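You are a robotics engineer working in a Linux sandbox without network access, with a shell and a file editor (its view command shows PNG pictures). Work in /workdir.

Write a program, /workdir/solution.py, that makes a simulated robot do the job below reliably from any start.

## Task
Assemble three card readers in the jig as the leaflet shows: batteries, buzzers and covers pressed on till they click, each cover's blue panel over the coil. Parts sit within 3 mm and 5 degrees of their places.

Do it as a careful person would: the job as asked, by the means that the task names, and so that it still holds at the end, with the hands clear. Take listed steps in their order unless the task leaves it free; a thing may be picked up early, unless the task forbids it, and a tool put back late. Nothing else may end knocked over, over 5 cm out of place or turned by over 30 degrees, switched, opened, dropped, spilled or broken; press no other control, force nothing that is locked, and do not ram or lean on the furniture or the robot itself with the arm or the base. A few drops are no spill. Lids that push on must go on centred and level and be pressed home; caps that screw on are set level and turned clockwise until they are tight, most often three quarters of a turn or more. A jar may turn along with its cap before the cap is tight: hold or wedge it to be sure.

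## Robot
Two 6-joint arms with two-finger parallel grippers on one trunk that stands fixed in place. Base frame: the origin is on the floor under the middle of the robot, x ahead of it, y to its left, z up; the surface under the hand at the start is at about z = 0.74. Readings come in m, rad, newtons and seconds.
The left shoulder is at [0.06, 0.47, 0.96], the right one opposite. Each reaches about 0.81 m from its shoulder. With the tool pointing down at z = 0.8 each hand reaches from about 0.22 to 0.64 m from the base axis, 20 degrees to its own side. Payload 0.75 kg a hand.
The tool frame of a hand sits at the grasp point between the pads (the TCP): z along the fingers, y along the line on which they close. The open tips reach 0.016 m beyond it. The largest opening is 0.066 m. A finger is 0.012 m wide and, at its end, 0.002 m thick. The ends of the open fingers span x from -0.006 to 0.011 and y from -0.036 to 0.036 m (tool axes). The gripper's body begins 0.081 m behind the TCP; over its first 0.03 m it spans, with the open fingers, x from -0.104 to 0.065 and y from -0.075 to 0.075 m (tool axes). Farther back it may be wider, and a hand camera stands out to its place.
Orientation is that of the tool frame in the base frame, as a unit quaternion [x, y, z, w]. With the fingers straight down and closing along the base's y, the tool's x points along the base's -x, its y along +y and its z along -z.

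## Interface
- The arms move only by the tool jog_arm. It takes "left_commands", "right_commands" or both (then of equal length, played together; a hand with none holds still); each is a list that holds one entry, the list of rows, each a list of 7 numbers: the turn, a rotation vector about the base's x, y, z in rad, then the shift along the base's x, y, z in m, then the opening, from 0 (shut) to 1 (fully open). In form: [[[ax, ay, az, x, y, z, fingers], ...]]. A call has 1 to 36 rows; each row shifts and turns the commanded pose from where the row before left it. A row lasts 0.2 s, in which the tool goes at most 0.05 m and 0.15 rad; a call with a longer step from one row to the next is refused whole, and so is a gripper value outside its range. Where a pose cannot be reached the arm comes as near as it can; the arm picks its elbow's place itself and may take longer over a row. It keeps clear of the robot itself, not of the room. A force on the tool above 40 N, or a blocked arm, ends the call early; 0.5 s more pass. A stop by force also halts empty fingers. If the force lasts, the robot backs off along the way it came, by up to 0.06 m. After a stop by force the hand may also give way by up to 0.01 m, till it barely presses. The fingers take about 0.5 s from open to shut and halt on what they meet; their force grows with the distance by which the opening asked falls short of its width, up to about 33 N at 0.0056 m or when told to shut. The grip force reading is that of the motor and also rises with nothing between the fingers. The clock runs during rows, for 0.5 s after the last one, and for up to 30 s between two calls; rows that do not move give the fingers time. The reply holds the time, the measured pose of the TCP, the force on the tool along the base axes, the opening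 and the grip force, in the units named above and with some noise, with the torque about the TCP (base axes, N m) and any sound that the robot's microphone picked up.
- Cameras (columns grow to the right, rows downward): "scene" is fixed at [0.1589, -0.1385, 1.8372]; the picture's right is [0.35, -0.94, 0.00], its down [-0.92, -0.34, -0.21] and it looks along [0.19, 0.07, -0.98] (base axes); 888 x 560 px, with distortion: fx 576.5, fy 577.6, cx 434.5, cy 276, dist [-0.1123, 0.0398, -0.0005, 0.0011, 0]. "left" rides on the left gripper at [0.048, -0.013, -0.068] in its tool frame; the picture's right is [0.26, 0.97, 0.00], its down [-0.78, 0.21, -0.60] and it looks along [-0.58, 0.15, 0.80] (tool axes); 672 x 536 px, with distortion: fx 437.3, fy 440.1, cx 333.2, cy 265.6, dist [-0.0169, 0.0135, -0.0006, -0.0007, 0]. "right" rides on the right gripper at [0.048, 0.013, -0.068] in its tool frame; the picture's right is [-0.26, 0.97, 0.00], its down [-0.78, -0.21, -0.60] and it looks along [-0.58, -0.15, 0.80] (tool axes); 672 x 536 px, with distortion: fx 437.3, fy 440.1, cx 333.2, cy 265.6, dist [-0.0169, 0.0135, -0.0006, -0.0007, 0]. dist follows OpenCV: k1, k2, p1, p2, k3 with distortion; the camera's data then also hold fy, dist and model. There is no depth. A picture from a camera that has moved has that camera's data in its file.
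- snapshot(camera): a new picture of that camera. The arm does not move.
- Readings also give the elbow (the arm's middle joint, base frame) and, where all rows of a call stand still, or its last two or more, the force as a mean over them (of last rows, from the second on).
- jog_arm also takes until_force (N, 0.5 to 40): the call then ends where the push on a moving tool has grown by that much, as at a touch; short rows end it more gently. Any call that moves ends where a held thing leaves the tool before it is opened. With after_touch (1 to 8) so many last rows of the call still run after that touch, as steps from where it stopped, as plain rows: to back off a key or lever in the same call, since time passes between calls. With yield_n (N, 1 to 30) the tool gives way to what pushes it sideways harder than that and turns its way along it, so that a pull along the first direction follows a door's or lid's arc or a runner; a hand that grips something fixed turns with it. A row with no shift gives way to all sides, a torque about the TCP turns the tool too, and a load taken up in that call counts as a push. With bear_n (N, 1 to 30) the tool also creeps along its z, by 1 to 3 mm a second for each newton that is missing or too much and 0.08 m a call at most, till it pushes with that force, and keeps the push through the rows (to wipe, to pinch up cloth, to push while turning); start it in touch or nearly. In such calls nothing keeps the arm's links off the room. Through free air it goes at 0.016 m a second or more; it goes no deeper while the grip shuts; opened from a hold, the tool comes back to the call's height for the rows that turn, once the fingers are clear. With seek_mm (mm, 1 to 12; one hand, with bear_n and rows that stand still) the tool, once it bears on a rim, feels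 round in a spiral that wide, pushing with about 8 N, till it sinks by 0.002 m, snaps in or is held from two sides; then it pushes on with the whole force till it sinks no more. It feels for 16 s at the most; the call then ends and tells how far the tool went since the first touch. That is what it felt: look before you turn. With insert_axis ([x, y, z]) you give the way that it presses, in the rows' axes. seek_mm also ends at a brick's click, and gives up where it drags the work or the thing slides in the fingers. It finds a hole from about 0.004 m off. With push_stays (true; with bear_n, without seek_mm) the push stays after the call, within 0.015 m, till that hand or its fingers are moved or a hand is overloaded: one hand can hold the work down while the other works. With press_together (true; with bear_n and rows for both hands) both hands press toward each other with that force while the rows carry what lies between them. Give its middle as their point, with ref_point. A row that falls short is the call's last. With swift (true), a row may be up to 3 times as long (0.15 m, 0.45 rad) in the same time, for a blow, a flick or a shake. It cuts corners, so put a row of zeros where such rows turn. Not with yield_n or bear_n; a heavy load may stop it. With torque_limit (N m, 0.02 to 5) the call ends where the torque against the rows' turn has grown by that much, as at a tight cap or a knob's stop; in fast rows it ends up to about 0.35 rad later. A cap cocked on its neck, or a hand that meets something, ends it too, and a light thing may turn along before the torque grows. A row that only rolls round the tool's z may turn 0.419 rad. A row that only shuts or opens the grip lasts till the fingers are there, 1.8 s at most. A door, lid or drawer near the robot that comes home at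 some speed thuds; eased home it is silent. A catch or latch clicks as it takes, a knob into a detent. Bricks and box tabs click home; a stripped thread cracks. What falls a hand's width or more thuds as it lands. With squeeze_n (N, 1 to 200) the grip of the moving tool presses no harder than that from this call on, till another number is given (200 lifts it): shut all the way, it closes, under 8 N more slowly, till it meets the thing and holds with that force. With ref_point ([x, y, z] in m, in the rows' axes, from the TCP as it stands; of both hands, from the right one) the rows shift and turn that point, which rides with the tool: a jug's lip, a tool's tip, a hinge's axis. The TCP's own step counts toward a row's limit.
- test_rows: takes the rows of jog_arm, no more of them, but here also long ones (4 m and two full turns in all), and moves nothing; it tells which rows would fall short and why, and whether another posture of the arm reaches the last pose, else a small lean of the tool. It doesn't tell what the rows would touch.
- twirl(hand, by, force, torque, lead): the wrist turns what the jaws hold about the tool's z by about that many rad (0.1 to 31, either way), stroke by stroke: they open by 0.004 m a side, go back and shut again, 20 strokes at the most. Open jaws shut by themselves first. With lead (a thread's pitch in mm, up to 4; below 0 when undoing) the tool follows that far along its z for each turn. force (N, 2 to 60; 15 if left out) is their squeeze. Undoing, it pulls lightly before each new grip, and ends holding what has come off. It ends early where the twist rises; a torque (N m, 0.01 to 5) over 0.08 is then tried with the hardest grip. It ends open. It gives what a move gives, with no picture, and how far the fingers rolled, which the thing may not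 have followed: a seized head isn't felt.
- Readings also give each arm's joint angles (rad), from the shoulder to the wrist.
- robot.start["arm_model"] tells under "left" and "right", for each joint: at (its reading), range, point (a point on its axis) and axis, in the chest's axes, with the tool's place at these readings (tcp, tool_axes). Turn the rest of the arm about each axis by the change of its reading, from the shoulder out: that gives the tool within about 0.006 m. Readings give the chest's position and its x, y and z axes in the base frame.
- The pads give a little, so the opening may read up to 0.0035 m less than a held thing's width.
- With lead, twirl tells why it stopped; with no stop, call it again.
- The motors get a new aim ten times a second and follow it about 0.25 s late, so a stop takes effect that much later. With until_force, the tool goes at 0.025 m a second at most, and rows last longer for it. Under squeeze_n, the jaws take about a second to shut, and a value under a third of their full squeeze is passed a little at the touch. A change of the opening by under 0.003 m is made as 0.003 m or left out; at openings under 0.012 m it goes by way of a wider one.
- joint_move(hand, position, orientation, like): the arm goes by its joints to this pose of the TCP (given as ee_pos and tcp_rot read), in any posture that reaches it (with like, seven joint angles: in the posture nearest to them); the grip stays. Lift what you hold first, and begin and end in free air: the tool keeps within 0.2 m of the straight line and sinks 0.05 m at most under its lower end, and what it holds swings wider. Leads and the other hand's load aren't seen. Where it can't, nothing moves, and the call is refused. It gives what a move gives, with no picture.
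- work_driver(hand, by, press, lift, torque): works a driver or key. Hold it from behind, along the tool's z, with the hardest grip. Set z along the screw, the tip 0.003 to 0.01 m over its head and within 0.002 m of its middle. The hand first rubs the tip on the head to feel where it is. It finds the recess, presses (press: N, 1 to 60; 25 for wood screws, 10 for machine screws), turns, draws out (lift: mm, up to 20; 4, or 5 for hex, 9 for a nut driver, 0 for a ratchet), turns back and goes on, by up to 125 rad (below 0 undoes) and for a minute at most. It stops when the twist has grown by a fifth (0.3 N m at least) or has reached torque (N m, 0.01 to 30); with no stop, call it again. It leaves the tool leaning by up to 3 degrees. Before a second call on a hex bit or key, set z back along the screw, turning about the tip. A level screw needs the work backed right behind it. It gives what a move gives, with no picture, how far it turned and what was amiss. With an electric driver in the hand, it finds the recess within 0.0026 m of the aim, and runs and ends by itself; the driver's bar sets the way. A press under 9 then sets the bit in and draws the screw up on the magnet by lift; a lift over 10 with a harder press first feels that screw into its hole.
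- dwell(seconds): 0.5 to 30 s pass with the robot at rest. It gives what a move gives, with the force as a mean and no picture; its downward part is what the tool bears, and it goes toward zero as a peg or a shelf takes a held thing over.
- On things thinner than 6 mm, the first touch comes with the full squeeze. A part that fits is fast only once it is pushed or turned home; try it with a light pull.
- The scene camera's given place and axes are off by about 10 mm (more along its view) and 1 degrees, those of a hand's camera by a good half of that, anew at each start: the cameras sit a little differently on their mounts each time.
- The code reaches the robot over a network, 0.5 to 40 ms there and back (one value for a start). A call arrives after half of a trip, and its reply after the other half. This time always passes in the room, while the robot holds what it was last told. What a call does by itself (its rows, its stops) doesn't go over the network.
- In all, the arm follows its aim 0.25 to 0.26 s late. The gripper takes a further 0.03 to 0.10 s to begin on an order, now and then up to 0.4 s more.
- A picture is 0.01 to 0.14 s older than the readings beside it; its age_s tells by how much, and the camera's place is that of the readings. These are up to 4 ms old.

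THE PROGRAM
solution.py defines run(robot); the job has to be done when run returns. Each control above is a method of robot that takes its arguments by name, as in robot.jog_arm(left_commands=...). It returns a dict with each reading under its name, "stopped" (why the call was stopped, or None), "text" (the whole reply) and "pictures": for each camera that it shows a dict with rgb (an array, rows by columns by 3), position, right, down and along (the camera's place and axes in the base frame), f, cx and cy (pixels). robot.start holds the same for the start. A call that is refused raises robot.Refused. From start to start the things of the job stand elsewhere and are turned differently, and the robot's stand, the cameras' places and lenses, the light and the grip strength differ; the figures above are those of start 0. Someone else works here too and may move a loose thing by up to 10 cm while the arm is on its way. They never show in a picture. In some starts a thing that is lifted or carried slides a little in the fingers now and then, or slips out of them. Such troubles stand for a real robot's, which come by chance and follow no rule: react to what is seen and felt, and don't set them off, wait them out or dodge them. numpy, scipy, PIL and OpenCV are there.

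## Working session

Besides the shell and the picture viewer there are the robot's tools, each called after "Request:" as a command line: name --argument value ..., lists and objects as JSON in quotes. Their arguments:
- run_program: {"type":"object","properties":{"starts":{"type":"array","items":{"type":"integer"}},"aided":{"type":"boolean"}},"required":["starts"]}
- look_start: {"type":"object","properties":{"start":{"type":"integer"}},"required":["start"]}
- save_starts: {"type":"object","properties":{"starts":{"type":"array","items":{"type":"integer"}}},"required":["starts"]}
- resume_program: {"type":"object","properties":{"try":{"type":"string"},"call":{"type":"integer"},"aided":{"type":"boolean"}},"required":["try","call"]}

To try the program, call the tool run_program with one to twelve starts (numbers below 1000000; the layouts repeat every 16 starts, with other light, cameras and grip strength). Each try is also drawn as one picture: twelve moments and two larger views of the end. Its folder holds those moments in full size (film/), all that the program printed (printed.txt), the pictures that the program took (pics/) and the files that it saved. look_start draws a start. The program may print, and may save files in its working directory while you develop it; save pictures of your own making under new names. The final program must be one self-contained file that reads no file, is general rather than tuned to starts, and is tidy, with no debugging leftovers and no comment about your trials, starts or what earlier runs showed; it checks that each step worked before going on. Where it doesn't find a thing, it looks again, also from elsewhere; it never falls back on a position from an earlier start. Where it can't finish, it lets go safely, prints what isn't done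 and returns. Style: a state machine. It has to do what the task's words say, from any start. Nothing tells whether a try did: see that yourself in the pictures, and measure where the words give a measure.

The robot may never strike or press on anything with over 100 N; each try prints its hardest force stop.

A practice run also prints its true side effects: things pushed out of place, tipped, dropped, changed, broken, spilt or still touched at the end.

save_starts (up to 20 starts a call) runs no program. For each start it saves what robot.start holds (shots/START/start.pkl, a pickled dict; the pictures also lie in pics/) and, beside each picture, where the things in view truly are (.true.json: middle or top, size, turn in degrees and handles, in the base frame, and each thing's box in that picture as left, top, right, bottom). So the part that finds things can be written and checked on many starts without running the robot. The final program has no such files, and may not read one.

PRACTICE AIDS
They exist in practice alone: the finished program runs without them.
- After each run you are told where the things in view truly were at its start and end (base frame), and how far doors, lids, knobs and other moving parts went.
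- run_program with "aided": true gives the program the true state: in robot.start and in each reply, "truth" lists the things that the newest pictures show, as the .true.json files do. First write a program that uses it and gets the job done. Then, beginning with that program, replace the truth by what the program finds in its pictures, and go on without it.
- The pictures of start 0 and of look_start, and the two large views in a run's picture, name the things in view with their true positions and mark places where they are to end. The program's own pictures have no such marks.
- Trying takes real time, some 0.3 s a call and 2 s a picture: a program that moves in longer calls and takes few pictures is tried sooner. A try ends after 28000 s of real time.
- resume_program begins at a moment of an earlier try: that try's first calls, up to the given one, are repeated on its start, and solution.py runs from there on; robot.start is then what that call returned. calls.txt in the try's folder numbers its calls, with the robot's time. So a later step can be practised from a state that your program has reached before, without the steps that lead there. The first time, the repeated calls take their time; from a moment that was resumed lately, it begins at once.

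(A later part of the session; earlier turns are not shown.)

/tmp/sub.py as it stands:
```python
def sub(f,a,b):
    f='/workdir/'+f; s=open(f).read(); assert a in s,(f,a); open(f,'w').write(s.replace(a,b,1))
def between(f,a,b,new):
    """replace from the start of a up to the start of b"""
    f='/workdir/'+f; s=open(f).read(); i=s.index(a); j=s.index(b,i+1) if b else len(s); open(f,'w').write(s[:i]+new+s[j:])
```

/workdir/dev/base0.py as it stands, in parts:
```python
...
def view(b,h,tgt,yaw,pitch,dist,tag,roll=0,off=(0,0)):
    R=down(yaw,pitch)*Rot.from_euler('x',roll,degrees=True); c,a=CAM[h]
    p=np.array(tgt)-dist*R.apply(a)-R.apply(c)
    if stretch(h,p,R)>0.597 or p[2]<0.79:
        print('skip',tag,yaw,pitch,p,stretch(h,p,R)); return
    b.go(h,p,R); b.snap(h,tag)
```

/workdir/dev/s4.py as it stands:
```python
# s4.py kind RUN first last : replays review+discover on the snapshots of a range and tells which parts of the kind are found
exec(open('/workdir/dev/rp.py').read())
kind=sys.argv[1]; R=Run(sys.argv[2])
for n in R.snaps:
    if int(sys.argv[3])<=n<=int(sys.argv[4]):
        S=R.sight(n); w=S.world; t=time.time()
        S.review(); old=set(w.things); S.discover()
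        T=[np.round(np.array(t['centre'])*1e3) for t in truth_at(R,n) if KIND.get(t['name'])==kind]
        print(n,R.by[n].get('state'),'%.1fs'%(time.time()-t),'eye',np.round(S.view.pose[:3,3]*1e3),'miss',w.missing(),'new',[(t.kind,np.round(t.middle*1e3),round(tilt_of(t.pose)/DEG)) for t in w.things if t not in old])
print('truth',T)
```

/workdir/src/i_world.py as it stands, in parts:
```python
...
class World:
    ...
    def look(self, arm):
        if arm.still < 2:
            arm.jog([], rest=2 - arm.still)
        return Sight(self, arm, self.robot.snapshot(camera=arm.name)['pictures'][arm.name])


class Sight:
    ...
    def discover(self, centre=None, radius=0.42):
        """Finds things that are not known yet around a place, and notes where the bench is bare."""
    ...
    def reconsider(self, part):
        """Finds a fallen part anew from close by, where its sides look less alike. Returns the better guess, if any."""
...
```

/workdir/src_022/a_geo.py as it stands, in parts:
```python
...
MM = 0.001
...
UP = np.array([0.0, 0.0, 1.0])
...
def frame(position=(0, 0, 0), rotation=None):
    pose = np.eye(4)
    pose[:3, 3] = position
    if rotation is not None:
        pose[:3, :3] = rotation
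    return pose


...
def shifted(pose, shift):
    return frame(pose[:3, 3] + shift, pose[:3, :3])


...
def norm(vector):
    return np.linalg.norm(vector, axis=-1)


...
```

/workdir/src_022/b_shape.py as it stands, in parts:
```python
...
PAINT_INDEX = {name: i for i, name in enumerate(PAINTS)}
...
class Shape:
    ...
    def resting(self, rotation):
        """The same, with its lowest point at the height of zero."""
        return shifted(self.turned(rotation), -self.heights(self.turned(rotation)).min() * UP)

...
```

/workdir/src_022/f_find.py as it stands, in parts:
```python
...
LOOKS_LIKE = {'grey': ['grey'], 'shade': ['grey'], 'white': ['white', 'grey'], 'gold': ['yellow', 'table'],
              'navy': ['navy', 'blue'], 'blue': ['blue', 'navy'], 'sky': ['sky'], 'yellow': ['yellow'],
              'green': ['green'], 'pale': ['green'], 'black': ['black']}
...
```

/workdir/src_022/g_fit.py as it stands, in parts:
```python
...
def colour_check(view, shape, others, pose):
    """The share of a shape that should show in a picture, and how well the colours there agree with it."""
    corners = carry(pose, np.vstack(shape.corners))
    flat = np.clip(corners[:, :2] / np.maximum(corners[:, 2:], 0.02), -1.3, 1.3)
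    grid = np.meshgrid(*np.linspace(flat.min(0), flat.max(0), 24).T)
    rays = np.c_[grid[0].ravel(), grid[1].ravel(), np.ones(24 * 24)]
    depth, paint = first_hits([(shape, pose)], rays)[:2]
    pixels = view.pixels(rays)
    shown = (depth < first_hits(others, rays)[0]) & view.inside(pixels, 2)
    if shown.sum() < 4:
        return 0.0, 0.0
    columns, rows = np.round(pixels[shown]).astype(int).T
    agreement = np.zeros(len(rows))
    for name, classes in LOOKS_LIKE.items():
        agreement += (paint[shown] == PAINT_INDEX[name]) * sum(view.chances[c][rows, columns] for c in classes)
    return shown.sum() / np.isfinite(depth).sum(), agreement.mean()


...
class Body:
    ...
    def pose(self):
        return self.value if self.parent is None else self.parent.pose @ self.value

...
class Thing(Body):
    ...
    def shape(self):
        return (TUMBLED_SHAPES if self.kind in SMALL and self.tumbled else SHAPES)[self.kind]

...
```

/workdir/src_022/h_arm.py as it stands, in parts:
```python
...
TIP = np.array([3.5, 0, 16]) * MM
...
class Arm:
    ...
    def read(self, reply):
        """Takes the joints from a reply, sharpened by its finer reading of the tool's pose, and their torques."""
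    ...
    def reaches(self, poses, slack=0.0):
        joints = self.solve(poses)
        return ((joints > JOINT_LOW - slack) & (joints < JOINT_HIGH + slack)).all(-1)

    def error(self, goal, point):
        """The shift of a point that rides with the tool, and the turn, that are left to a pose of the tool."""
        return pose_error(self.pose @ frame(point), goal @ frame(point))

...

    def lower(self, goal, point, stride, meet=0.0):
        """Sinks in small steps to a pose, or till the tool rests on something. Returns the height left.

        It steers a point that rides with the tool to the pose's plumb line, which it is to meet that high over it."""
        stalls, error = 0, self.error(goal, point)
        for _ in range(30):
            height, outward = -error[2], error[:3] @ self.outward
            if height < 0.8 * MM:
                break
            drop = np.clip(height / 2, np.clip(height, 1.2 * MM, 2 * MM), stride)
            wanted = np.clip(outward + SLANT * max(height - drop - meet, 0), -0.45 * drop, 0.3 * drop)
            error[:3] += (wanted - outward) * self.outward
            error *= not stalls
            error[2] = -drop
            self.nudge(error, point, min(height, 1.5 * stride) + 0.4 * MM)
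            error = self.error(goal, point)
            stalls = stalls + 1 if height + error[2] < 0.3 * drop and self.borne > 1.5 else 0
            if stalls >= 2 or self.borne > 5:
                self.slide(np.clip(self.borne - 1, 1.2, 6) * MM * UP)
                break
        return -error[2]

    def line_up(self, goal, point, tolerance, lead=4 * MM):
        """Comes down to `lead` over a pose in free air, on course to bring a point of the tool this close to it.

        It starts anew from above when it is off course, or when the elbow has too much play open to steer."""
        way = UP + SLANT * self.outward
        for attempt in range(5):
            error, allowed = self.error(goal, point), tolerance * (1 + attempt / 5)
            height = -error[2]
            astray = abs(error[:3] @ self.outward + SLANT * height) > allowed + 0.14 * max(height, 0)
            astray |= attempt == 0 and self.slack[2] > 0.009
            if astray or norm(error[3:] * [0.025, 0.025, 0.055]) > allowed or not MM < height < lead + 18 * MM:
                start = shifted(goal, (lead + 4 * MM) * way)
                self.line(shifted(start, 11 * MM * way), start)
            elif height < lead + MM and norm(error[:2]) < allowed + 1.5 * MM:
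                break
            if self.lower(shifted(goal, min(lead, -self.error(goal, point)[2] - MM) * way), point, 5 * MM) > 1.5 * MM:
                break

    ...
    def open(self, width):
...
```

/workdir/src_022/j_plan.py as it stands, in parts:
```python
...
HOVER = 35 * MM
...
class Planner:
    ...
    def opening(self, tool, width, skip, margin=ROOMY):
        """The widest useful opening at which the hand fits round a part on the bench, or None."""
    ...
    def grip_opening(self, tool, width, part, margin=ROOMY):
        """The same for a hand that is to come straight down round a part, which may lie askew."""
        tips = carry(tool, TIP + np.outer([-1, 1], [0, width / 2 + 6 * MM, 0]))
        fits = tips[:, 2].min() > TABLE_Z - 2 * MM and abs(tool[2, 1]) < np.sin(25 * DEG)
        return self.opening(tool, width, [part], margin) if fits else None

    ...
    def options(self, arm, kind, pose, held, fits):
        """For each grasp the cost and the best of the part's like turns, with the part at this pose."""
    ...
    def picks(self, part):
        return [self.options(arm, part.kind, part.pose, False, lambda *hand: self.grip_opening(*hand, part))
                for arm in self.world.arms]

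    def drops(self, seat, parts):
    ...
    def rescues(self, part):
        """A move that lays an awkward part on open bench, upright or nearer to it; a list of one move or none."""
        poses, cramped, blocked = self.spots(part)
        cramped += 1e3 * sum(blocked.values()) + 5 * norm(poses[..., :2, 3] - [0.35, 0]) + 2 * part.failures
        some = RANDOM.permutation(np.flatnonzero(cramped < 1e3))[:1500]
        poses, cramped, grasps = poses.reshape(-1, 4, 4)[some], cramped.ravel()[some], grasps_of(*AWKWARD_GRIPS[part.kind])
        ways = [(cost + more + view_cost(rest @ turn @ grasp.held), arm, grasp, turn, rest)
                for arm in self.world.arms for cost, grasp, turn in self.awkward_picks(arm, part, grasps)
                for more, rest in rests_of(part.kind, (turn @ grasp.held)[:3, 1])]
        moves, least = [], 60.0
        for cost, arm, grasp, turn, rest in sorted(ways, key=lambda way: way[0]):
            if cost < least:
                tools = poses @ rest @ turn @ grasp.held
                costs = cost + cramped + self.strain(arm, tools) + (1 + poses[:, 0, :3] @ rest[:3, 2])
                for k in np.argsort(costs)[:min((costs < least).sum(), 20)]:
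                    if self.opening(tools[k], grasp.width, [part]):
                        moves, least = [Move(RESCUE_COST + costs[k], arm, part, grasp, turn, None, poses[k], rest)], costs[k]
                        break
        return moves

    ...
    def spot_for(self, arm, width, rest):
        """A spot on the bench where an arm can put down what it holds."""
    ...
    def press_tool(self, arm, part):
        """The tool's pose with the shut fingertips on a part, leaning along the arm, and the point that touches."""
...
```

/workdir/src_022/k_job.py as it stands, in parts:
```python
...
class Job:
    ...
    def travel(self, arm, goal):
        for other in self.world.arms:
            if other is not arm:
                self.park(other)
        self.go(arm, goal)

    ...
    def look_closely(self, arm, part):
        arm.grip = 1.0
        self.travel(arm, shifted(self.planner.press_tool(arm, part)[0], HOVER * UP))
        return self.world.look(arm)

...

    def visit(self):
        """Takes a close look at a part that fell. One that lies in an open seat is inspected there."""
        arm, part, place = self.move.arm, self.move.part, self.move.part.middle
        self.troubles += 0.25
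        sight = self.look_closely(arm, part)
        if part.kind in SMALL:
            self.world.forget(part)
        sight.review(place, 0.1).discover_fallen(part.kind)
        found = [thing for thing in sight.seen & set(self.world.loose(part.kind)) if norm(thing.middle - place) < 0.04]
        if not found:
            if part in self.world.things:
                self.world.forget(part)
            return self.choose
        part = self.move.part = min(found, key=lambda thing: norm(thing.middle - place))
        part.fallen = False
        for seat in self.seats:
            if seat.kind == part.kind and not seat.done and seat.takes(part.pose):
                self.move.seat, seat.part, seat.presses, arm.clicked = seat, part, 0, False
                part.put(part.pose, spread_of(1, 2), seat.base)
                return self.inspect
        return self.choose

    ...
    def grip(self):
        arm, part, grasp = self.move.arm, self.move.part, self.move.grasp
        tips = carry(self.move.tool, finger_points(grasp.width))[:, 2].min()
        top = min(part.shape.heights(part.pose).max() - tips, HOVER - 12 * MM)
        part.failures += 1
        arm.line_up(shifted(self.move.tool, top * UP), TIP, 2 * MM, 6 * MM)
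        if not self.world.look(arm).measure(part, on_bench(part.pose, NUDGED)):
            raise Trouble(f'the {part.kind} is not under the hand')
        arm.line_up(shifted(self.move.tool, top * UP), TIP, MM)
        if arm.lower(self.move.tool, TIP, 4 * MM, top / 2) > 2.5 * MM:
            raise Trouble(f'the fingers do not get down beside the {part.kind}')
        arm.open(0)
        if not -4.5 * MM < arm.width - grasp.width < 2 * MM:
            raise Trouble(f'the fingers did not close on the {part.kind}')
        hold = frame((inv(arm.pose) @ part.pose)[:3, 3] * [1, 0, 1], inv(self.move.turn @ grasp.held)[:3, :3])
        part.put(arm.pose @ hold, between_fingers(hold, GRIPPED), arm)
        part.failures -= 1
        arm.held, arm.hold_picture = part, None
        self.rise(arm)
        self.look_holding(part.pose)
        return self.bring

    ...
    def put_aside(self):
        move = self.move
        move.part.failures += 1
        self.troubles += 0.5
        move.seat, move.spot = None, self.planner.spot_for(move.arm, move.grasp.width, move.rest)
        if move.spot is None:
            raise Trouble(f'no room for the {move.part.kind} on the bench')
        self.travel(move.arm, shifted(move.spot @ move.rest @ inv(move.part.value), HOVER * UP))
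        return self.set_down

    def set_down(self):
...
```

View /workdir/v/z9.png

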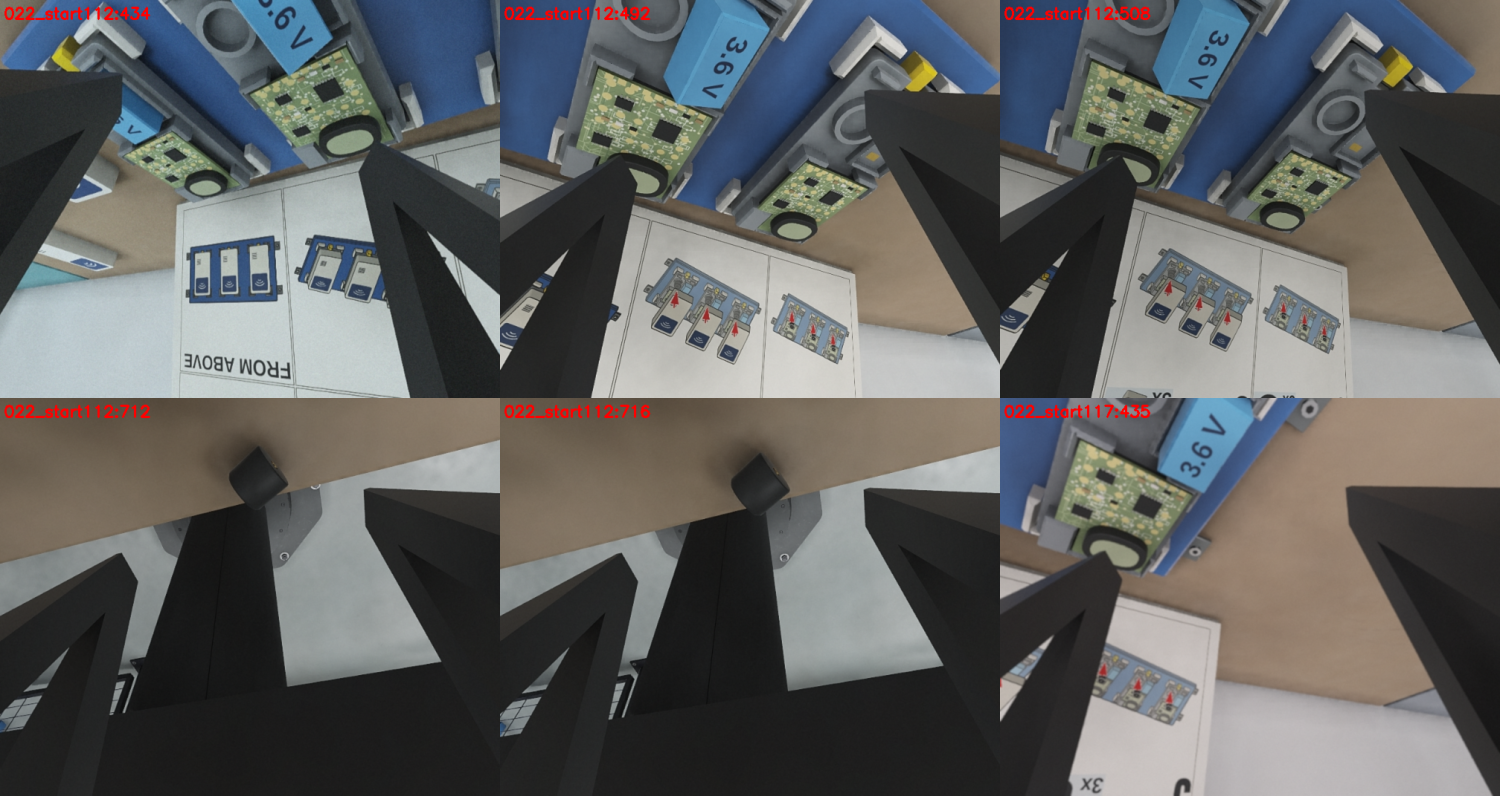

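```bash
cd /workdir; export OMP_NUM_THREADS=1 OPENBLAS_NUM_THREADS=1; cat > /tmp/e3.py <<'EOF'
exec(open('/workdir/dev/sub.py').read())
sub('src/k_job.py','''        self.travel(arm, shifted(self.planner.press_tool(arm, part)[0], HOVER * UP))
        return self.world.look(arm)''','''        tool = self.planner.press_tool(arm, part)[0]
        poses = [shifted(tool, (1 - share) * HOVER * UP) @ frame(share * np.array([0.008, 0, -HOVER - 0.005]))
                 for share in (1, 0.5, 0)]
        self.travel(arm, next((pose for pose in poses if arm.reaches(pose)), poses[-1]))
        return self.world.look(arm)''')
between('src/k_job.py','    def visit(self):','        for seat in self.seats:\n            if seat.kind == part.kind','''    def visit(self):
        """Takes a close look at a part that fell. One that lies in an open seat is inspected there."""
        arm, place = self.move.arm, self.move.part.middle
        self.troubles += 0.25
        sight = self.look_closely(arm, self.move.part)
        part = self.move.part = sight.reconsider(self.move.part)
        sight.discover(place, 0.13)
        if part is None or norm(part.middle - place) > 0.04:
            return self.choose
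        part.fallen = False
''')
# descent along a tilted wall
sub('src/h_arm.py','def lower(self, goal, point, stride, meet=0.0):','def lower(self, goal, point, stride, meet=0.0, way=UP):')
sub('src/h_arm.py','''It steers a point that rides with the tool to the pose's plumb line, which it is to meet that high over it."""''','''It steers a point that rides with the tool onto the line `way` over the pose, to meet it at that height."""''')
sub('src/h_arm.py','''            height, outward = -error[2], error[:3] @ self.outward
            if height < 0.8 * MM:
                break
            drop = np.clip(height / 2, np.clip(height, 1.2 * MM, 2 * MM), stride)
''','''            height = -error[2]
            if height < 0.8 * MM:
                break
            drop = np.clip(height / 2, np.clip(height, 1.2 * MM, 2 * MM), stride)
            error[:2] += (height - drop) * way[:2]
            outward = error[:3] @ self.outward
''')
sub('src/k_job.py','''        part.failures += 1
        arm.line_up(shifted(self.move.tool, top * UP), TIP, 2 * MM, 6 * MM)''','''        across = (part.pose @ self.move.turn @ grasp.held)[:3, 1]
        way = (UP - across[2] * across) / (1 - across[2] ** 2)
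        part.failures += 1
        arm.line_up(shifted(self.move.tool, top * way), TIP, 2 * MM, 6 * MM)''')
sub('src/k_job.py','''        arm.line_up(shifted(self.move.tool, top * UP), TIP, MM)
        if arm.lower(self.move.tool, TIP, 4 * MM, top / 2) > 2.5 * MM:''','''        arm.line_up(shifted(self.move.tool, top * way), TIP, MM)
        if arm.lower(self.move.tool, TIP, 4 * MM, top / 2, way) > 2.5 * MM:''')
# tumbled parts go by way of the bench
sub('src/j_plan.py','''        return [self.options(arm, part.kind, part.pose, False, lambda *hand: self.grip_opening(*hand, part))
                for arm in self.world.arms]''','''        return [self.options(arm, part.kind, part.pose, False,
                             lambda *hand: not part.tumbled and self.grip_opening(*hand, part))
                for arm in self.world.arms]''')
sub('src/j_plan.py','if self.opening(tools[k], grasp.width, [part]):\n                        moves','if self.opening(shifted(tools[k], -5 * MM * UP), grasp.width, [part]):\n                        moves')
EOF
python3 /tmp/e3.py; ./pl 022_start115 | grep -v -E '^ (line|lower|lean|open)' | awk '/SABOTAGE batt/{f=1} f' | head -70 | cut -c1-150
```

```text
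bring: SABOTAGE battery row 12/27
[#381 465s] RECOVER 
 forget batt(443,-155)
 look #386 r: leaf q0.93 s0, jig q0.77 s3, chas q0.72 s1, boar q0.78 s0, cove q1.00 s0, cove q1.00 s2
 new batt(479,-172) batt q0.73 s1 z14 t92 FALLEN
[#386 469s] VISIT 
 forget batt(479,-172)
 look #388 r: chas q0.80 s0, boar q0.87 s3
[#388 474s] SEARCH 
 look #390 r: leaf q1.00 s1, jig q0.85 s1, chas q0.70 s1, chas q0.63 s1, chas q0.86 s0, boar q0.93 s1, boar q0.96 s0, boar q0.91 s0, cove q1.00 s0, co
 new batt(481,-172) batt q0.97 s2 z14 t92 FALLEN
[#390 479s] VISIT 
 forget batt(481,-172)
 look #392 r: cove q1.00 s1
 new batt(482,-173) batt q0.91 s8 z10 t92 FALLEN
 offset [-277.8 -1.3 -14.6 -1.2 91.9 2.6]
 offset [-188.5 -0.4 -14.7 -1.0 91.9 2.6]
 offset [-98.9 -0.9 -15.5 -1.0 91.7 3.0]
[#392 485s] APPROACH right batt(482,-173) pitch -20 -> spot [330.0 -40.0] cost 37.2 turn 90 rest 90
 look #394 r: cove q0.97 s0, batt q0.75 s1
[#395 492s] GRIP 
 held #409 q0.65 n78 s5 [-1.6 0.6 0.7 0.8 0.6 -0.6]
 look #409 r: batt q0.65 s5, cove q0.96 s0
[#409 503s] BRING 
[#410 508s] SET_DOWN 
 held #411 q0.68 n79 s1 [-1.5 0.1 0.1 0.2 0.3 -0.7]
 look #411 r: batt q0.68 s1, batt q0.96 s1
 forget batt(337,-38)
 look #423 r: batt q0.89 s0
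 new batt(323,-39) batt q0.93 s2 z10 t80 FALLEN
[#423 518s] VISIT 
 forget batt(323,-39)
 look #426 l: cove q0.99 s0, batt q1.00 s0
 new batt(322,-41) batt q0.66 s2 z9 t88 FALLEN
 offset [-148.3 159.2 -17.2 56.1 74.9 -58.1]
 offset [-58.5 159.7 -16.8 56.3 74.9 -58.2]
 offset [30.4 159.8 -16.6 56.4 75.0 -57.8]
[#426 527s] APPROACH right batt(322,-41) pitch 25 -> spot [300.0 -210.0] cost 25.8 turn 90 rest 24
 FLIPPED batt(337,-37) t93
 look #429 r: batt q0.82 s9, batt q1.00 s0
[#429 540s] APPROACH right batt(337,-37) pitch 20 -> spot [290.0 -230.0] cost 26.8 turn 90 rest 24
 look #431 r: batt q0.98 s1, batt q0.99 s1, buzz q0.88 s0
[#431 551s] GRIP 
 held #444 q0.61 n147 s0 [0.3 0.0 0.2 -0.5 -0.3 0.3]
 look #444 r: batt q0.61 s0, batt q0.97 s0, buzz q0.92 s1
[#444 562s] BRING 
[#444 562s] PUT_ASIDE 
put_aside: no room for the battery on the bench
[#444 562s] RECOVER 
[#446 564s] PUT_ASIDE 
put_aside: no room for the battery on the bench
[#446 564s] RECOVER 
[#446 564s] PUT_ASIDE 
put_aside: no room for the battery on the bench
[#446 564s] RECOVER 
[#446 564s] PUT_ASIDE 
put_aside: no room for the battery on the bench
[#446 564s] RECOVER 
[#446 564s] PUT_ASIDE 
put_aside: no room for the battery on the bench
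[#446 564s] RECOVER 
[#446 564s] PUT_ASIDE 
put_aside: no room for the battery on the bench
[#446 564s] RECOVER 
[#446 564s] PUT_ASIDE 
put_aside: no room for the battery on the bench
[#446 564s] RECOVER 
[#446 564s] PUT_ASIDE 
put_aside: no room for the battery on the bench
[#446 564s] RECOVER 
```

```bash
cd /workdir; export OMP_NUM_THREADS=1 OPENBLAS_NUM_THREADS=1; cat > /tmp/e4.py <<'EOF'
exec(open('/workdir/dev/sub.py').read())
sub('src/k_job.py','''        move.seat, move.spot = None, self.planner.spot_for(move.arm, move.grasp.width, move.rest)
        if move.spot is None:
''','''        move.seat, move.spot = None, self.planner.spot_for(move.arm, move.grasp.width, move.rest)
        if move.spot is None:
            move.rest = move.part.shape.resting(move.part.pose[:3, :3])
            move.spot = self.planner.spot_for(move.arm, move.grasp.width, move.rest)
        if move.spot is None:
''')
sub('src/g_fit.py','''    agreement = np.zeros(len(rows))
    for name, classes in LOOKS_LIKE.items():
        agreement += (paint[shown] == PAINT_INDEX[name]) * sum(view.chances[c][rows, columns] for c in classes)
    return shown.sum() / np.isfinite(depth).sum(), agreement.mean()''','''    agreement, worst = np.zeros(len(rows)), 1.0
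    for name, classes in LOOKS_LIKE.items():
        painted = paint[shown] == PAINT_INDEX[name]
        agreement += painted * sum(view.chances[c][rows, columns] for c in classes)
        if painted.mean() > 0.15:
            worst = min(worst, agreement[painted].mean())
    return shown.sum() / np.isfinite(depth).sum(), min(agreement.mean(), worst + 0.35)''')
EOF
python3 /tmp/e4.py; python3 build.py; python3 dev/s4.py buzzer 022_start116 615 650 | cut -c1-200; python3 dev/s4.py buzzer 022_start123 602 640 | cut -c1-200; cat dev/c4.py | head -30
```

```text
built 2550 lines
615 recover 2.4s eye [ 486. -112.  918.] miss ['buzzer'] new []
617 search 2.0s eye [ 333.  -85. 1028.] miss ['buzzer'] new []
619 search 3.3s eye [ 405. -288. 1025.] miss [] new [('buzzer', array([ 335., -167.,  742.]), 91)]
621 search 1.3s eye [ 191.  -85. 1026.] miss [] new [('buzzer', array([ 339., -171.,  742.]), 89)]
623 search 2.9s eye [ 368.  -52. 1005.] miss ['buzzer'] new []
625 search 0.9s eye [ 269. -451. 1083.] miss ['buzzer'] new []
627 approach 0.4s eye [ 498. -458.  867.] miss ['buzzer'] new []
633 grip 0.8s eye [ 499. -455.  843.] miss ['buzzer'] new []
641 grip 0.4s eye [ 501. -454.  867.] miss ['buzzer'] new []
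643 insert 4.4s eye [ 531. -191.  891.] miss ['buzzer'] new []
648 insert 4.4s eye [ 531. -193.  868.] miss [] new [('buzzer', array([ 586., -133.,  788.]), 86)]
truth [array([ 514., -473.,  747.]), array([ 525., -143.,  785.]), array([ 335., -169.,  748.])]
602 recover 3.8s eye [ 539. -104.  935.] miss ['buzzer'] new []
604 search 2.7s eye [ 379.  -48. 1029.] miss ['buzzer'] new []
607 search 1.0s eye [ 271.  239. 1088.] miss ['buzzer'] new []
609 search 0.9s eye [ 326.  240. 1035.] miss [] new [('buzzer', array([377., 195., 747.]), 91)]
612 search 4.1s eye [ 344. -146. 1091.] miss ['buzzer'] new []
614 search 2.4s eye [ 381. -249. 1026.] miss ['buzzer'] new []
616 approach 0.4s eye [ 578. -557.  875.] miss ['buzzer'] new []
621 grip 0.6s eye [ 578. -558.  853.] miss ['buzzer'] new []
632 grip 0.6s eye [ 578. -559.  875.] miss ['buzzer'] new []
634 insert 3.1s eye [ 558. -205.  900.] miss ['buzzer'] new []
638 insert 2.5s eye [ 559. -206.  875.] miss ['buzzer'] new []
truth [array([373., 193., 748.]), array([ 537., -339.,  747.]), array([ 524., -241.,  785.])]
# detection rate on survey pictures against the truth
exec(open('/workdir/dev/rp.py').read())
from multiprocessing import Pool
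import collections
def one(d):
    name=os.path.basename(d); R=Run(name); out=[]
    for n in [n for n in R.snaps if R.by[n]['state']=='survey'][1:7]:
        S=R.sight(n); w=S.world; S.review(); T=[t for t in R.by[n]['reply'].get('truth',[]) if KIND.get(t['name']) in ORDER]
        for t in list(w.things):
            if t.loose: w.things.remove(t); w.belief.forget(t)
        w.lost=[]; un=S.unhidden([]); t0=time.process_time(); S.discover(); t0=time.process_time()-t0; used=set()
        for t in T:
            k=KIND[t['name']]; c=np.array(t['centre']); near=[th for th in w.things if th.kind==k and norm(th.middle[:2]-c[:2])<0.03]; used|=set(near)
            r=SHAPES[k].radius*0.7; p=carry(inv(S.view.pose),c+np.array([[r,0,0],[-r,0,0],[0,r,0],[0,-r,0],[0,0,0]])); px=S.view.pixels(p)
            if S.view.inside(px,3).all() and un[px[:,1].astype(int),px[:,0].astype(int)].all() and norm(p[4])<0.46: out.append((k,bool(near),name[4:],n))
        out+=[('false '+th.kind,True,name[4:],n) for th in w.things if th.loose and th not in used]+[('cpu',t0,0,0)]
    return out
ds=[d for p in('019','020','021') for d in sorted(glob.glob(f'/workdir/runs/{p}_*'))]
with Pool(2) as P: res=sum(P.map(one,ds,1),[])
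D=collections.defaultdict(list)
for r in res: D[r[0]].append(r)
for k,v in sorted(D.items()): print(k,len(v),'%.2f'%np.mean([r[1] for r in v]),' '.join('%s:%d'%(r[2][5:],r[3]) for r in v if r[1] is False or k.startswith('false'))[:200])
```

Request:
run_program --starts '[124,125,126,127,128,129,130,131,132,133,134,135]' --aided true

```text
start 124: the program ran to its end; ended at 1012 s after 878 calls; force stops 0; side effects: none; picture: runs/023_start124/film.png
truly, at the start (base frame, m): reader chassis middle [0.465, 0.137, 0.749], turned 43.0 degrees; reader board middle [0.313, 0.228, 0.756], turned -93.0 degrees; reader chassis middle [0.54, 0.307, 0.749], turned 64.0 degrees; reader board middle [0.313, 0.15, 0.756], turned -88.0 degrees; reader chassis middle [0.376, 0.33, 0.749], turned -56.0 degrees; reader board middle [0.313, 0.072, 0.756], turned -86.0 degrees; battery pack middle [0.349, -0.029, 0.747], turned 157.0 degrees; buzzer middle [0.41, -0.304, 0.747], turned -168.0 degrees; reader cover middle [0.439, -0.565, 0.75], turned -96.0 degrees; battery pack middle [0.248, -0.005, 0.747], turned -172.0 degrees; buzzer middle [0.34, -0.079, 0.747], turned -11.0 degrees; reader cover middle [0.328, -0.446, 0.75], turned -70.0 degrees; battery pack middle [0.332, -0.154, 0.747], turned 169.0 degrees; buzzer middle [0.493, -0.305, 0.747], turned -164.0 degrees; reader cover middle [0.605, -0.489, 0.75], turned 98.0 degrees; leaflet middle [0.632, -0.09, 0.887], turned -90.0 degrees
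truly, at the end (base frame, m): reader chassis middle [0.457, -0.091, 0.766], turned -90.0 degrees; reader board middle [0.48, -0.18, 0.774], turned -90.0 degrees; reader chassis middle [0.458, -0.18, 0.766], turned -90.0 degrees; reader board middle [0.479, -0.001, 0.774], turned -90.0 degrees; reader chassis middle [0.457, -0.001, 0.766], turned -90.0 degrees; reader board middle [0.48, -0.091, 0.774], turned -90.0 degrees; battery pack middle [0.428, -0.167, 0.774], turned 90.0 degrees; buzzer middle [0.426, -0.192, 0.773], turned -162.0 degrees; reader cover middle [0.457, -0.091, 0.777], turned -90.0 degrees; battery pack middle [0.427, 0.012, 0.774], turned -91.0 degrees; reader cover middle [0.458, -0.18, 0.777], turned -90.0 degrees; battery pack middle [0.427, -0.078, 0.774], turned 90.0 degrees; buzzer middle [0.425, -0.103, 0.773], turned -74.0 degrees; reader cover middle [0.457, -0.001, 0.777], turned -90.0 degrees
All three card readers are assembled.
END t=1012 calls=878 cpu=92

start 125: the program ran to its end; ended at 1150 s after 925 calls; force stops 0; side effects: none; picture: runs/023_start125/film.png
truly, at the start (base frame, m): reader chassis middle [0.531, 0.189, 0.749], turned -125.0 degrees; reader board middle [0.363, 0.278, 0.756], turned -93.0 degrees; reader chassis middle [0.447, 0.386, 0.749], turned 69.0 degrees; reader board middle [0.363, 0.2, 0.756], turned -88.0 degrees; reader chassis middle [0.62, 0.383, 0.749], turned 126.0 degrees; reader board middle [0.363, 0.122, 0.756], turned -86.0 degrees; battery pack middle [0.402, -0.046, 0.747], turned 23.0 degrees; buzzer middle [0.493, -0.236, 0.747], turned 78.0 degrees; reader cover middle [0.66, -0.372, 0.75], turned 4.0 degrees; battery pack middle [0.451, -0.351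, 0.747], turned -137.0 degrees; buzzer middle [0.533, -0.392, 0.747], turned -105.0 degrees; reader cover middle [0.312, -0.326, 0.75], turned -174.0 degrees; battery pack middle [0.29, 0.041, 0.747], turned -107.0 degrees; buzzer middle [0.38, 0.014, 0.747], turned -170.0 degrees; reader cover middle [0.331, -0.46, 0.75], turned 99.0 degrees; leaflet middle [0.688, 0.041, 0.887], turned -90.0 degrees
truly, at the end (base frame, m): reader chassis middle [0.508, -0.04, 0.766], turned -90.0 degrees; reader chassis middle [0.508, 0.05, 0.766], turned -90.0 degrees; reader chassis middle [0.508, -0.13, 0.766], turned -89.0 degrees; reader cover middle [0.508, 0.05, 0.777], turned -90.0 degrees; reader cover middle [0.508, -0.04, 0.777], turned -90.0 degrees; reader cover middle [0.508, -0.13, 0.777], turned -89.0 degrees; untested board middle [0.41, -0.846, 0.777], turned -90.0 degrees
All three card readers are assembled.
END t=1150 calls=925 cpu=99

start 126: the program ran to its end; ended at 1018 s after 813 calls; force stops 0; side effects: none; picture: runs/023_start126/film.png
truly, at the start (base frame, m): reader chassis middle [0.537, 0.119, 0.749], turned -80.0 degrees; reader board middle [0.413, 0.228, 0.756], turned -93.0 degrees; reader chassis middle [0.555, 0.223, 0.749], turned -115.0 degrees; reader board middle [0.413, 0.15, 0.756], turned -88.0 degrees; reader chassis middle [0.536, 0.383, 0.749], turned 37.0 degrees; reader board middle [0.415, 0.071, 0.756], turned -89.0 degrees; battery pack middle [0.448, -0.211, 0.747], turned -89.0 degrees; buzzer middle [0.338, -0.044, 0.747], turned -162.0 degrees; reader cover middle [0.581, -0.294, 0.75], turned -77.0 degrees; battery pack middle [0.362, -0.113, 0.747], turned 86.0 degrees; buzzer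 middle [0.343, -0.303, 0.747], turned 6.0 degrees; reader cover middle [0.713, -0.346, 0.75], turned -163.0 degrees; battery pack middle [0.458, -0.052, 0.747], turned 47.0 degrees; buzzer middle [0.409, -0.251, 0.747], turned -144.0 degrees; reader cover middle [0.5, -0.52, 0.75], turned 18.0 degrees; leaflet middle [0.729, -0.058, 0.887], turned -91.0 degrees
truly, at the end (base frame, m): reader chassis middle [0.559, 0.001, 0.766], turned -90.0 degrees; reader chassis middle [0.559, -0.179, 0.766], turned -90.0 degrees; reader board middle [0.581, 0.001, 0.774], turned -90.0 degrees; reader chassis middle [0.559, -0.089, 0.766], turned -90.0 degrees; reader board middle [0.58, -0.09, 0.774], turned -90.0 degrees; battery pack middle [0.529, -0.077, 0.774], turned 91.0 degrees; reader cover middle [0.559, -0.089, 0.777], turned -90.0 degrees; reader cover middle [0.559, 0.001, 0.777], turned -90.0 degrees; battery pack middle [0.529, 0.013, 0.774], turned 91.0 degrees; reader cover middle [0.559, -0.179, 0.777], turned -90.0 degrees
All three card readers are assembled.
END t=1018 calls=813 cpu=99

start 127: the program ran to its end; ended at 1080 s after 898 calls; force stops 0; side effects: none; picture: runs/023_start127/film.png
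truly, at the start (base frame, m): reader chassis middle [0.514, 0.18, 0.749], turned 104.0 degrees; reader board middle [0.36, 0.277, 0.756], turned -93.0 degrees; reader chassis middle [0.519, 0.274, 0.749], turned -96.0 degrees; reader board middle [0.363, 0.2, 0.756], turned -88.0 degrees; reader chassis middle [0.543, 0.414, 0.749], turned 21.0 degrees; reader board middle [0.363, 0.122, 0.756], turned -86.0 degrees; battery pack middle [0.375, -0.17, 0.747], turned 162.0 degrees; buzzer middle [0.348, 0.004, 0.747], turned 120.0 degrees; reader cover middle [0.342, -0.254, 0.75], turned -119.0 degrees; battery pack middle [0.287, 0.153, 0.747], turned -76.0 degrees; buzzer middle [0.348, -0.108, 0.747], turned -73.0 degrees; reader cover middle [0.626, -0.353, 0.75], turned -48.0 degrees; battery pack middle [0.293, 0.009, 0.747], turned -143.0 degrees; buzzer middle [0.405, -0.075, 0.747], turned -105.0 degrees; reader cover middle [0.431, -0.393, 0.75], turned 43.0 degrees; leaflet middle [0.673, -0.041, 0.887], turned -88.0 degrees
truly, at the end (base frame, m): reader chassis middle [0.508, -0.13, 0.766], turned -90.0 degrees; reader chassis middle [0.508, -0.039, 0.766], turned -90.0 degrees; reader chassis middle [0.508, 0.05, 0.766], turned -90.0 degrees; reader cover middle [0.508, 0.05, 0.777], turned -90.0 degrees; reader cover middle [0.508, -0.039, 0.777], turned -90.0 degrees; reader cover middle [0.508, -0.13, 0.777], turned -90.0 degrees
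All three card readers are assembled.
END t=1080 calls=898 cpu=109

start 128: the program ran to its end; ended at 937 s after 798 calls; force stops 0; side effects: none; picture: runs/023_start128/film.png
truly, at the start (base frame, m): reader chassis middle [0.518, 0.172, 0.749], turned -83.0 degrees; reader board middle [0.363, 0.278, 0.756], turned -93.0 degrees; reader chassis middle [0.552, 0.274, 0.749], turned -108.0 degrees; reader board middle [0.363, 0.2, 0.756], turned -88.0 degrees; reader chassis middle [0.467, 0.373, 0.749], turned 82.0 degrees; reader board middle [0.363, 0.122, 0.756], turned -86.0 degrees; battery pack middle [0.336, -0.122, 0.747], turned -59.0 degrees; buzzer middle [0.326, -0.181, 0.747], turned 144.0 degrees; reader cover middle [0.477, -0.244, 0.75], turned -94.0 degrees; battery pack middle [0.342, -0.309, 0.747], turned -17.0 degrees; buzzer middle [0.327, -0.075, 0.747], turned -95.0 degrees; reader cover middle [0.472, -0.375, 0.75], turned -76.0 degrees; battery pack middle [0.379, -0.014, 0.747], turned -133.0 degrees; buzzer middle [0.385, -0.43, 0.747], turned -81.0 degrees; reader cover middle [0.613, -0.454, 0.75], turned -86.0 degrees; leaflet middle [0.669, -0.013, 0.887], turned -94.0 degrees
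truly, at the end (base frame, m): reader chassis middle [0.508, 0.05, 0.766], turned -90.0 degrees; reader chassis middle [0.509, -0.129, 0.766], turned -90.0 degrees; reader chassis middle [0.508, -0.039, 0.766], turned -90.0 degrees; reader cover middle [0.509, -0.129, 0.777], turned -90.0 degrees; reader cover middle [0.508, 0.05, 0.777], turned -90.0 degrees; reader cover middle [0.508, -0.039, 0.777], turned -90.0 degrees; untested board middle [0.41, -0.846, 0.777], turned -90.0 degrees
All three card readers are assembled.
END t=938 calls=798 cpu=87

start 129: the program ran to its end; ended at 1107 s after 945 calls; force stops 0; side effects: none; picture: runs/023_start129/film.png
truly, at the start (base frame, m): reader chassis middle [0.518, 0.267, 0.749], turned -90.0 degrees; reader board middle [0.363, 0.378, 0.756], turned -93.0 degrees; reader chassis middle [0.483, 0.368, 0.749], turned -95.0 degrees; reader board middle [0.363, 0.3, 0.756], turned -88.0 degrees; reader chassis middle [0.559, 0.546, 0.749], turned 1.0 degrees; reader board middle [0.366, 0.223, 0.756], turned -85.0 degrees; battery pack middle [0.267, 0.079, 0.747], turned 162.0 degrees; buzzer middle [0.318, 0.044, 0.747], turned 108.0 degrees; reader cover middle [0.509, -0.177, 0.75], turned -76.0 degrees; battery pack middle [0.375, 0.12, 0.747], turned 39.0 degrees; buzzer middle [0.579, -0.346, 0.747], turned -68.0 degrees; reader cover middle [0.327, -0.109, 0.75], turned 72.0 degrees; battery pack middle [0.585, -0.266, 0.747], turned 100.0 degrees; buzzer middle [0.427, -0.296, 0.747], turned -155.0 degrees; reader cover middle [0.387, -0.392, 0.75], turned 35.0 degrees; leaflet middle [0.685, 0.058, 0.887], turned -89.0 degrees
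truly, at the end (base frame, m): reader chassis middle [0.508, -0.03, 0.766], turned -90.0 degrees; reader chassis middle [0.509, 0.149, 0.766], turned -90.0 degrees; reader chassis middle [0.509, 0.059, 0.766], turned -90.0 degrees; reader cover middle [0.509, 0.149, 0.777], turned -90.0 degrees; reader cover middle [0.508, -0.03, 0.777], turned -90.0 degrees; reader cover middle [0.509, 0.059, 0.777], turned -90.0 degrees; untested board middle [0.306, -0.746, 0.777], turned -90.0 degrees; untested board middle [0.41, -0.746, 0.777], turned -90.0 degrees; small board tray middle [0.358, -0.82, 0.772], turned -90.0 degrees
bring: the left arm was stopped: stopped in row 5 (left hand): the held thing left the tool; the commanded pos
bring: the left arm was stopped: stopped in row 8 (left hand): the held thing left the tool; the commanded pos
inspect: the buzzer of reader 2 does not sit in its place
All three card readers are assembled.
END t=1107 calls=945 cpu=97

start 130: the program ran to its end; ended at 1030 s after 846 calls; force stops 0; side effects: none; picture: runs/023_start130/film.png
truly, at the start (base frame, m): reader chassis middle [0.479, 0.257, 0.749], turned -82.0 degrees; reader board middle [0.363, 0.378, 0.756], turned -93.0 degrees; reader chassis middle [0.53, 0.361, 0.749], turned -104.0 degrees; reader board middle [0.363, 0.3, 0.756], turned -88.0 degrees; reader chassis middle [0.593, 0.496, 0.749], turned 100.0 degrees; reader board middle [0.364, 0.227, 0.756], turned -88.0 degrees; battery pack middle [0.304, 0.063, 0.747], turned 132.0 degrees; buzzer middle [0.29, -0.078, 0.747], turned -84.0 degrees; reader cover middle [0.496, -0.207, 0.75], turned 140.0 degrees; battery pack middle [0.295, 0.157, 0.747], turned 91.0 degrees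; buzzer middle [0.336, -0.053, 0.747], turned 164.0 degrees; reader cover middle [0.416, -0.368, 0.75], turned -179.0 degrees; battery pack middle [0.401, 0.056, 0.747], turned 0.0 degrees; buzzer middle [0.334, -0.107, 0.747], turned 157.0 degrees; reader cover middle [0.34, -0.207, 0.75], turned 166.0 degrees; leaflet middle [0.682, 0.06, 0.887], turned -90.0 degrees
truly, at the end (base frame, m): reader chassis middle [0.508, 0.061, 0.766], turned -90.0 degrees; reader chassis middle [0.508, -0.03, 0.766], turned -90.0 degrees; reader chassis middle [0.508, 0.151, 0.766], turned -90.0 degrees; reader cover middle [0.508, 0.151, 0.777], turned -90.0 degrees; reader cover middle [0.508, -0.03, 0.777], turned -90.0 degrees; reader cover middle [0.508, 0.061, 0.777], turned -90.0 degrees; untested board middle [0.306, -0.746, 0.777], turned -90.0 degrees; untested board middle [0.41, -0.746, 0.777], turned -90.0 degrees; small board tray middle [0.358, -0.82, 0.772], turned -90.0 degrees; untested board middle [0.41, -0.82, 0.777], turned -90.0 degrees
All three card readers are assembled.
END t=1030 calls=846 cpu=92

start 131: the program ran to its end; ended at 1027 s after 829 calls; force stops 0; side effects: none; picture: runs/023_start131/film.png
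truly, at the start (base frame, m): reader chassis middle [0.478, 0.229, 0.749], turned -115.0 degrees; reader board middle [0.363, 0.328, 0.756], turned -93.0 degrees; reader chassis middle [0.656, 0.354, 0.749], turned 111.0 degrees; reader board middle [0.361, 0.253, 0.756], turned -91.0 degrees; reader chassis middle [0.489, 0.448, 0.749], turned 119.0 degrees; reader board middle [0.36, 0.166, 0.756], turned -89.0 degrees; battery pack middle [0.292, -0.146, 0.747], turned 101.0 degrees; buzzer middle [0.351, 0.036, 0.747], turned -84.0 degrees; reader cover middle [0.399, -0.167, 0.75], turned 76.0 degrees; battery pack middle [0.39, -0.029, 0.747], turned -112.0 degrees; buzzer middle [0.376, 0.082, 0.747], turned -61.0 degrees; reader cover middle [0.639, -0.299, 0.75], turned 2.0 degrees; battery pack middle [0.372, -0.25, 0.747], turned -86.0 degrees; buzzer middle [0.417, -0.349, 0.747], turned -63.0 degrees; reader cover middle [0.478, -0.454, 0.75], turned 109.0 degrees; leaflet middle [0.666, 0.025, 0.887], turned -89.0 degrees
truly, at the end (base frame, m): reader chassis middle [0.508, 0.011, 0.766], turned -90.0 degrees; reader chassis middle [0.508, -0.08, 0.766], turned -90.0 degrees; reader chassis middle [0.507, 0.101, 0.766], turned -90.0 degrees; reader cover middle [0.508, -0.08, 0.777], turned -90.0 degrees; reader cover middle [0.507, 0.101, 0.777], turned -90.0 degrees; reader cover middle [0.508, 0.011, 0.777], turned -90.0 degrees; untested board middle [0.41, -0.796, 0.777], turned -90.0 degrees
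All three card readers are assembled.
END t=1027 calls=829 cpu=96

start 132: the program ran to its end; ended at 1305 s after 933 calls; force stops 0; side effects: none; picture: runs/023_start132/film.png
truly, at the start (base frame, m): reader chassis middle [0.692, 0.456, 0.749], turned 142.0 degrees; reader board middle [0.413, 0.278, 0.756], turned -93.0 degrees; reader chassis middle [0.638, 0.239, 0.749], turned -126.0 degrees; reader board middle [0.413, 0.2, 0.756], turned -88.0 degrees; reader chassis middle [0.474, 0.398, 0.749], turned -9.0 degrees; reader board middle [0.413, 0.123, 0.756], turned -89.0 degrees; battery pack middle [0.487, -0.341, 0.747], turned -8.0 degrees; buzzer middle [0.514, -0.473, 0.747], turned 136.0 degrees; reader cover middle [0.428, -0.529, 0.75], turned 134.0 degrees; battery pack middle [0.436, 0.042, 0.747], turned -156.0 degrees; buzzer middle [0.453, -0.431, 0.747], turned 52.0 degrees; reader cover middle [0.604, -0.421, 0.75], turned 5.0 degrees; battery pack middle [0.333, 0.162, 0.747], turned 160.0 degrees; buzzer middle [0.332, -0.037, 0.747], turned 162.0 degrees; reader cover middle [0.481, -0.258, 0.75], turned 94.0 degrees
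truly, at the end (base frame, m): reader chassis middle [0.558, -0.13, 0.766], turned -90.0 degrees; reader board middle [0.413, 0.278, 0.756], turned -93.0 degrees; reader chassis middle [0.558, -0.049, 0.781], turned -90.0 degrees; reader board middle [0.413, 0.2, 0.756], turned -88.0 degrees; reader chassis middle [0.558, -0.016, 0.771], turned -97.0 degrees; reader board middle [0.413, 0.123, 0.756], turned -89.0 degrees; battery pack middle [0.487, -0.341, 0.747], turned -8.0 degrees; buzzer middle [0.514, -0.473, 0.747], turned 136.0 degrees; reader cover middle [0.428, -0.529, 0.75], turned 134.0 degrees; battery pack middle [0.436, 0.042, 0.747], turned -156.0 degrees; buzzer middle [0.453, -0.431, 0.747], turned 52.0 degrees; reader cover middle [0.604, -0.421, 0.75], turned 5.0 degrees; battery pack middle [0.338, 0.28, 0.747], turned 176.0 degrees; buzzer middle [0.332, -0.037, 0.747], turned 162.0 degrees; reader cover middle [0.481, -0.258, 0.75], turned 94.0 degrees; untested board middle [0.356, -0.846, 0.777], turned -90.0 degrees
choose: no way to bring a chassis to its place
choose: no way to bring a chassis to its place
choose: no way to bring a chassis to its place
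choose: no way to bring a chassis to its place
choose: no way to bring a chassis to its place
choose: no way to bring a chassis to its place
Not done: the chassis of reader 2, the board of reader 1, the board of reader 2, the board of reader 3, the ba
END t=1305 calls=933 cpu=232

start 133: the program ran to its end; ended at 993 s after 831 calls; force stops 0; side effects: none; picture: runs/023_start133/film.png
truly, at the start (base frame, m): reader chassis middle [0.29, 0.105, 0.749], turned -2.0 degrees; reader board middle [0.362, 0.231, 0.756], turned -98.0 degrees; reader chassis middle [0.396, 0.386, 0.749], turned 109.0 degrees; reader board middle [0.363, 0.15, 0.756], turned -88.0 degrees; reader chassis middle [0.535, 0.257, 0.749], turned -128.0 degrees; reader board middle [0.363, 0.072, 0.756], turned -86.0 degrees; battery pack middle [0.296, -0.105, 0.747], turned 92.0 degrees; buzzer middle [0.585, -0.302, 0.747], turned -30.0 degrees; reader cover middle [0.507, -0.288, 0.75], turned -29.0 degrees; battery pack middle [0.331, -0.182, 0.747], turned -68.0 degrees; buzzer middle [0.487, -0.519, 0.747], turned -47.0 degrees; reader cover middle [0.424, -0.4, 0.75], turned -92.0 degrees; battery pack middle [0.467, 0.101, 0.747], turned -139.0 degrees; buzzer middle [0.402, -0.115, 0.747], turned -145.0 degrees; reader cover middle [0.612, -0.465, 0.75], turned -80.0 degrees; leaflet middle [0.687, -0.097, 0.887], turned -90.0 degrees
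truly, at the end (base frame, m): reader chassis middle [0.507, -0.091, 0.766], turned -90.0 degrees; reader chassis middle [0.507, -0.001, 0.766], turned -90.0 degrees; reader board middle [0.53, 0.0, 0.774], turned -90.0 degrees; reader chassis middle [0.507, -0.181, 0.766], turned -90.0 degrees; reader cover middle [0.507, -0.091, 0.777], turned -90.0 degrees; reader cover middle [0.507, -0.181, 0.777], turned -90.0 degrees; battery pack middle [0.477, 0.012, 0.774], turned -91.0 degrees; reader cover middle [0.507, -0.001, 0.777], turned -90.0 degrees
All three card readers are assembled.
END t=993 calls=831 cpu=87

start 134: the program ran to its end; ended at 896 s after 794 calls; force stops 0; side effects: none; picture: runs/023_start134/film.png
truly, at the start (base frame, m): reader chassis middle [0.47, 0.144, 0.749], turned 55.0 degrees; reader board middle [0.313, 0.228, 0.756], turned -93.0 degrees; reader chassis middle [0.299, 0.351, 0.749], turned 164.0 degrees; reader board middle [0.313, 0.15, 0.756], turned -88.0 degrees; reader chassis middle [0.421, 0.303, 0.749], turned -7.0 degrees; reader board middle [0.313, 0.072, 0.756], turned -86.0 degrees; battery pack middle [0.321, -0.085, 0.747], turned -140.0 degrees; buzzer middle [0.392, -0.394, 0.747], turned -101.0 degrees; reader cover middle [0.339, -0.336, 0.75], turned -92.0 degrees; battery pack middle [0.341, -0.469, 0.747], turned -46.0 degrees; buzzer middle [0.59, -0.37, 0.747], turned -172.0 degrees; reader cover middle [0.46, -0.385, 0.75], turned -8.0 degrees; battery pack middle [0.31, -0.224, 0.747], turned -135.0 degrees; buzzer middle [0.26, -0.118, 0.747], turned -178.0 degrees; reader cover middle [0.442, -0.571, 0.75], turned 33.0 degrees; leaflet middle [0.611, -0.088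, 0.887], turned -90.0 degrees
truly, at the end (base frame, m): reader chassis middle [0.458, -0.089, 0.766], turned -90.0 degrees; reader board middle [0.481, -0.179, 0.774], turned -90.0 degrees; reader chassis middle [0.459, -0.179, 0.766], turned -90.0 degrees; reader chassis middle [0.458, 0.0, 0.766], turned -90.0 degrees; battery pack middle [0.428, -0.077, 0.774], turned -90.0 degrees; reader cover middle [0.458, 0.0, 0.777], turned -90.0 degrees; reader cover middle [0.458, -0.089, 0.777], turned -90.0 degrees; buzzer middle [0.427, -0.192, 0.773], turned 150.0 degrees; reader cover middle [0.459, -0.179, 0.777], turned -90.0 degrees
All three card readers are assembled.
END t=896 calls=794 cpu=87

start 135: the program ran to its end; ended at 1043 s after 894 calls; force stops 0; side effects: none; picture: runs/023_start135/film.png
truly, at the start (base frame, m): reader chassis middle [0.512, 0.063, 0.749], turned 76.0 degrees; reader board middle [0.36, 0.18, 0.756], turned -90.0 degrees; reader chassis middle [0.493, 0.196, 0.749], turned -167.0 degrees; reader board middle [0.363, 0.1, 0.756], turned -88.0 degrees; reader chassis middle [0.612, 0.252, 0.749], turned 39.0 degrees; reader board middle [0.363, 0.022, 0.756], turned -86.0 degrees; battery pack middle [0.337, -0.133, 0.747], turned 150.0 degrees; buzzer middle [0.385, -0.131, 0.747], turned 159.0 degrees; reader cover middle [0.433, -0.347, 0.75], turned -121.0 degrees; battery pack middle [0.329, -0.065, 0.747], turned -107.0 degrees; buzzer middle [0.489, -0.446, 0.747], turned -66.0 degrees; reader cover middle [0.374, -0.564, 0.75], turned -89.0 degrees; battery pack middle [0.636, -0.398, 0.747], turned 71.0 degrees; buzzer middle [0.325, -0.288, 0.747], turned -74.0 degrees; reader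 cover middle [0.499, -0.561, 0.75], turned 180.0 degrees; leaflet middle [0.672, -0.104, 0.887], turned -87.0 degrees
truly, at the end (base frame, m): reader chassis middle [0.507, -0.051, 0.766], turned -90.0 degrees; reader board middle [0.529, -0.23, 0.774], turned -90.0 degrees; reader chassis middle [0.507, -0.141, 0.766], turned -90.0 degrees; reader chassis middle [0.507, -0.23, 0.766], turned -90.0 degrees; battery pack middle [0.477, -0.128, 0.773], turned 90.0 degrees; buzzer middle [0.475, -0.153, 0.773], turned 157.0 degrees; reader cover middle [0.507, -0.23, 0.777], turned -90.0 degrees; battery pack middle [0.477, -0.217, 0.774], turned -90.0 degrees; reader cover middle [0.507, -0.051, 0.777], turned -90.0 degrees; reader cover middle [0.507, -0.141, 0.777], turned -90.0 degrees
All three card readers are assembled.
END t=1043 calls=894 cpu=93
```

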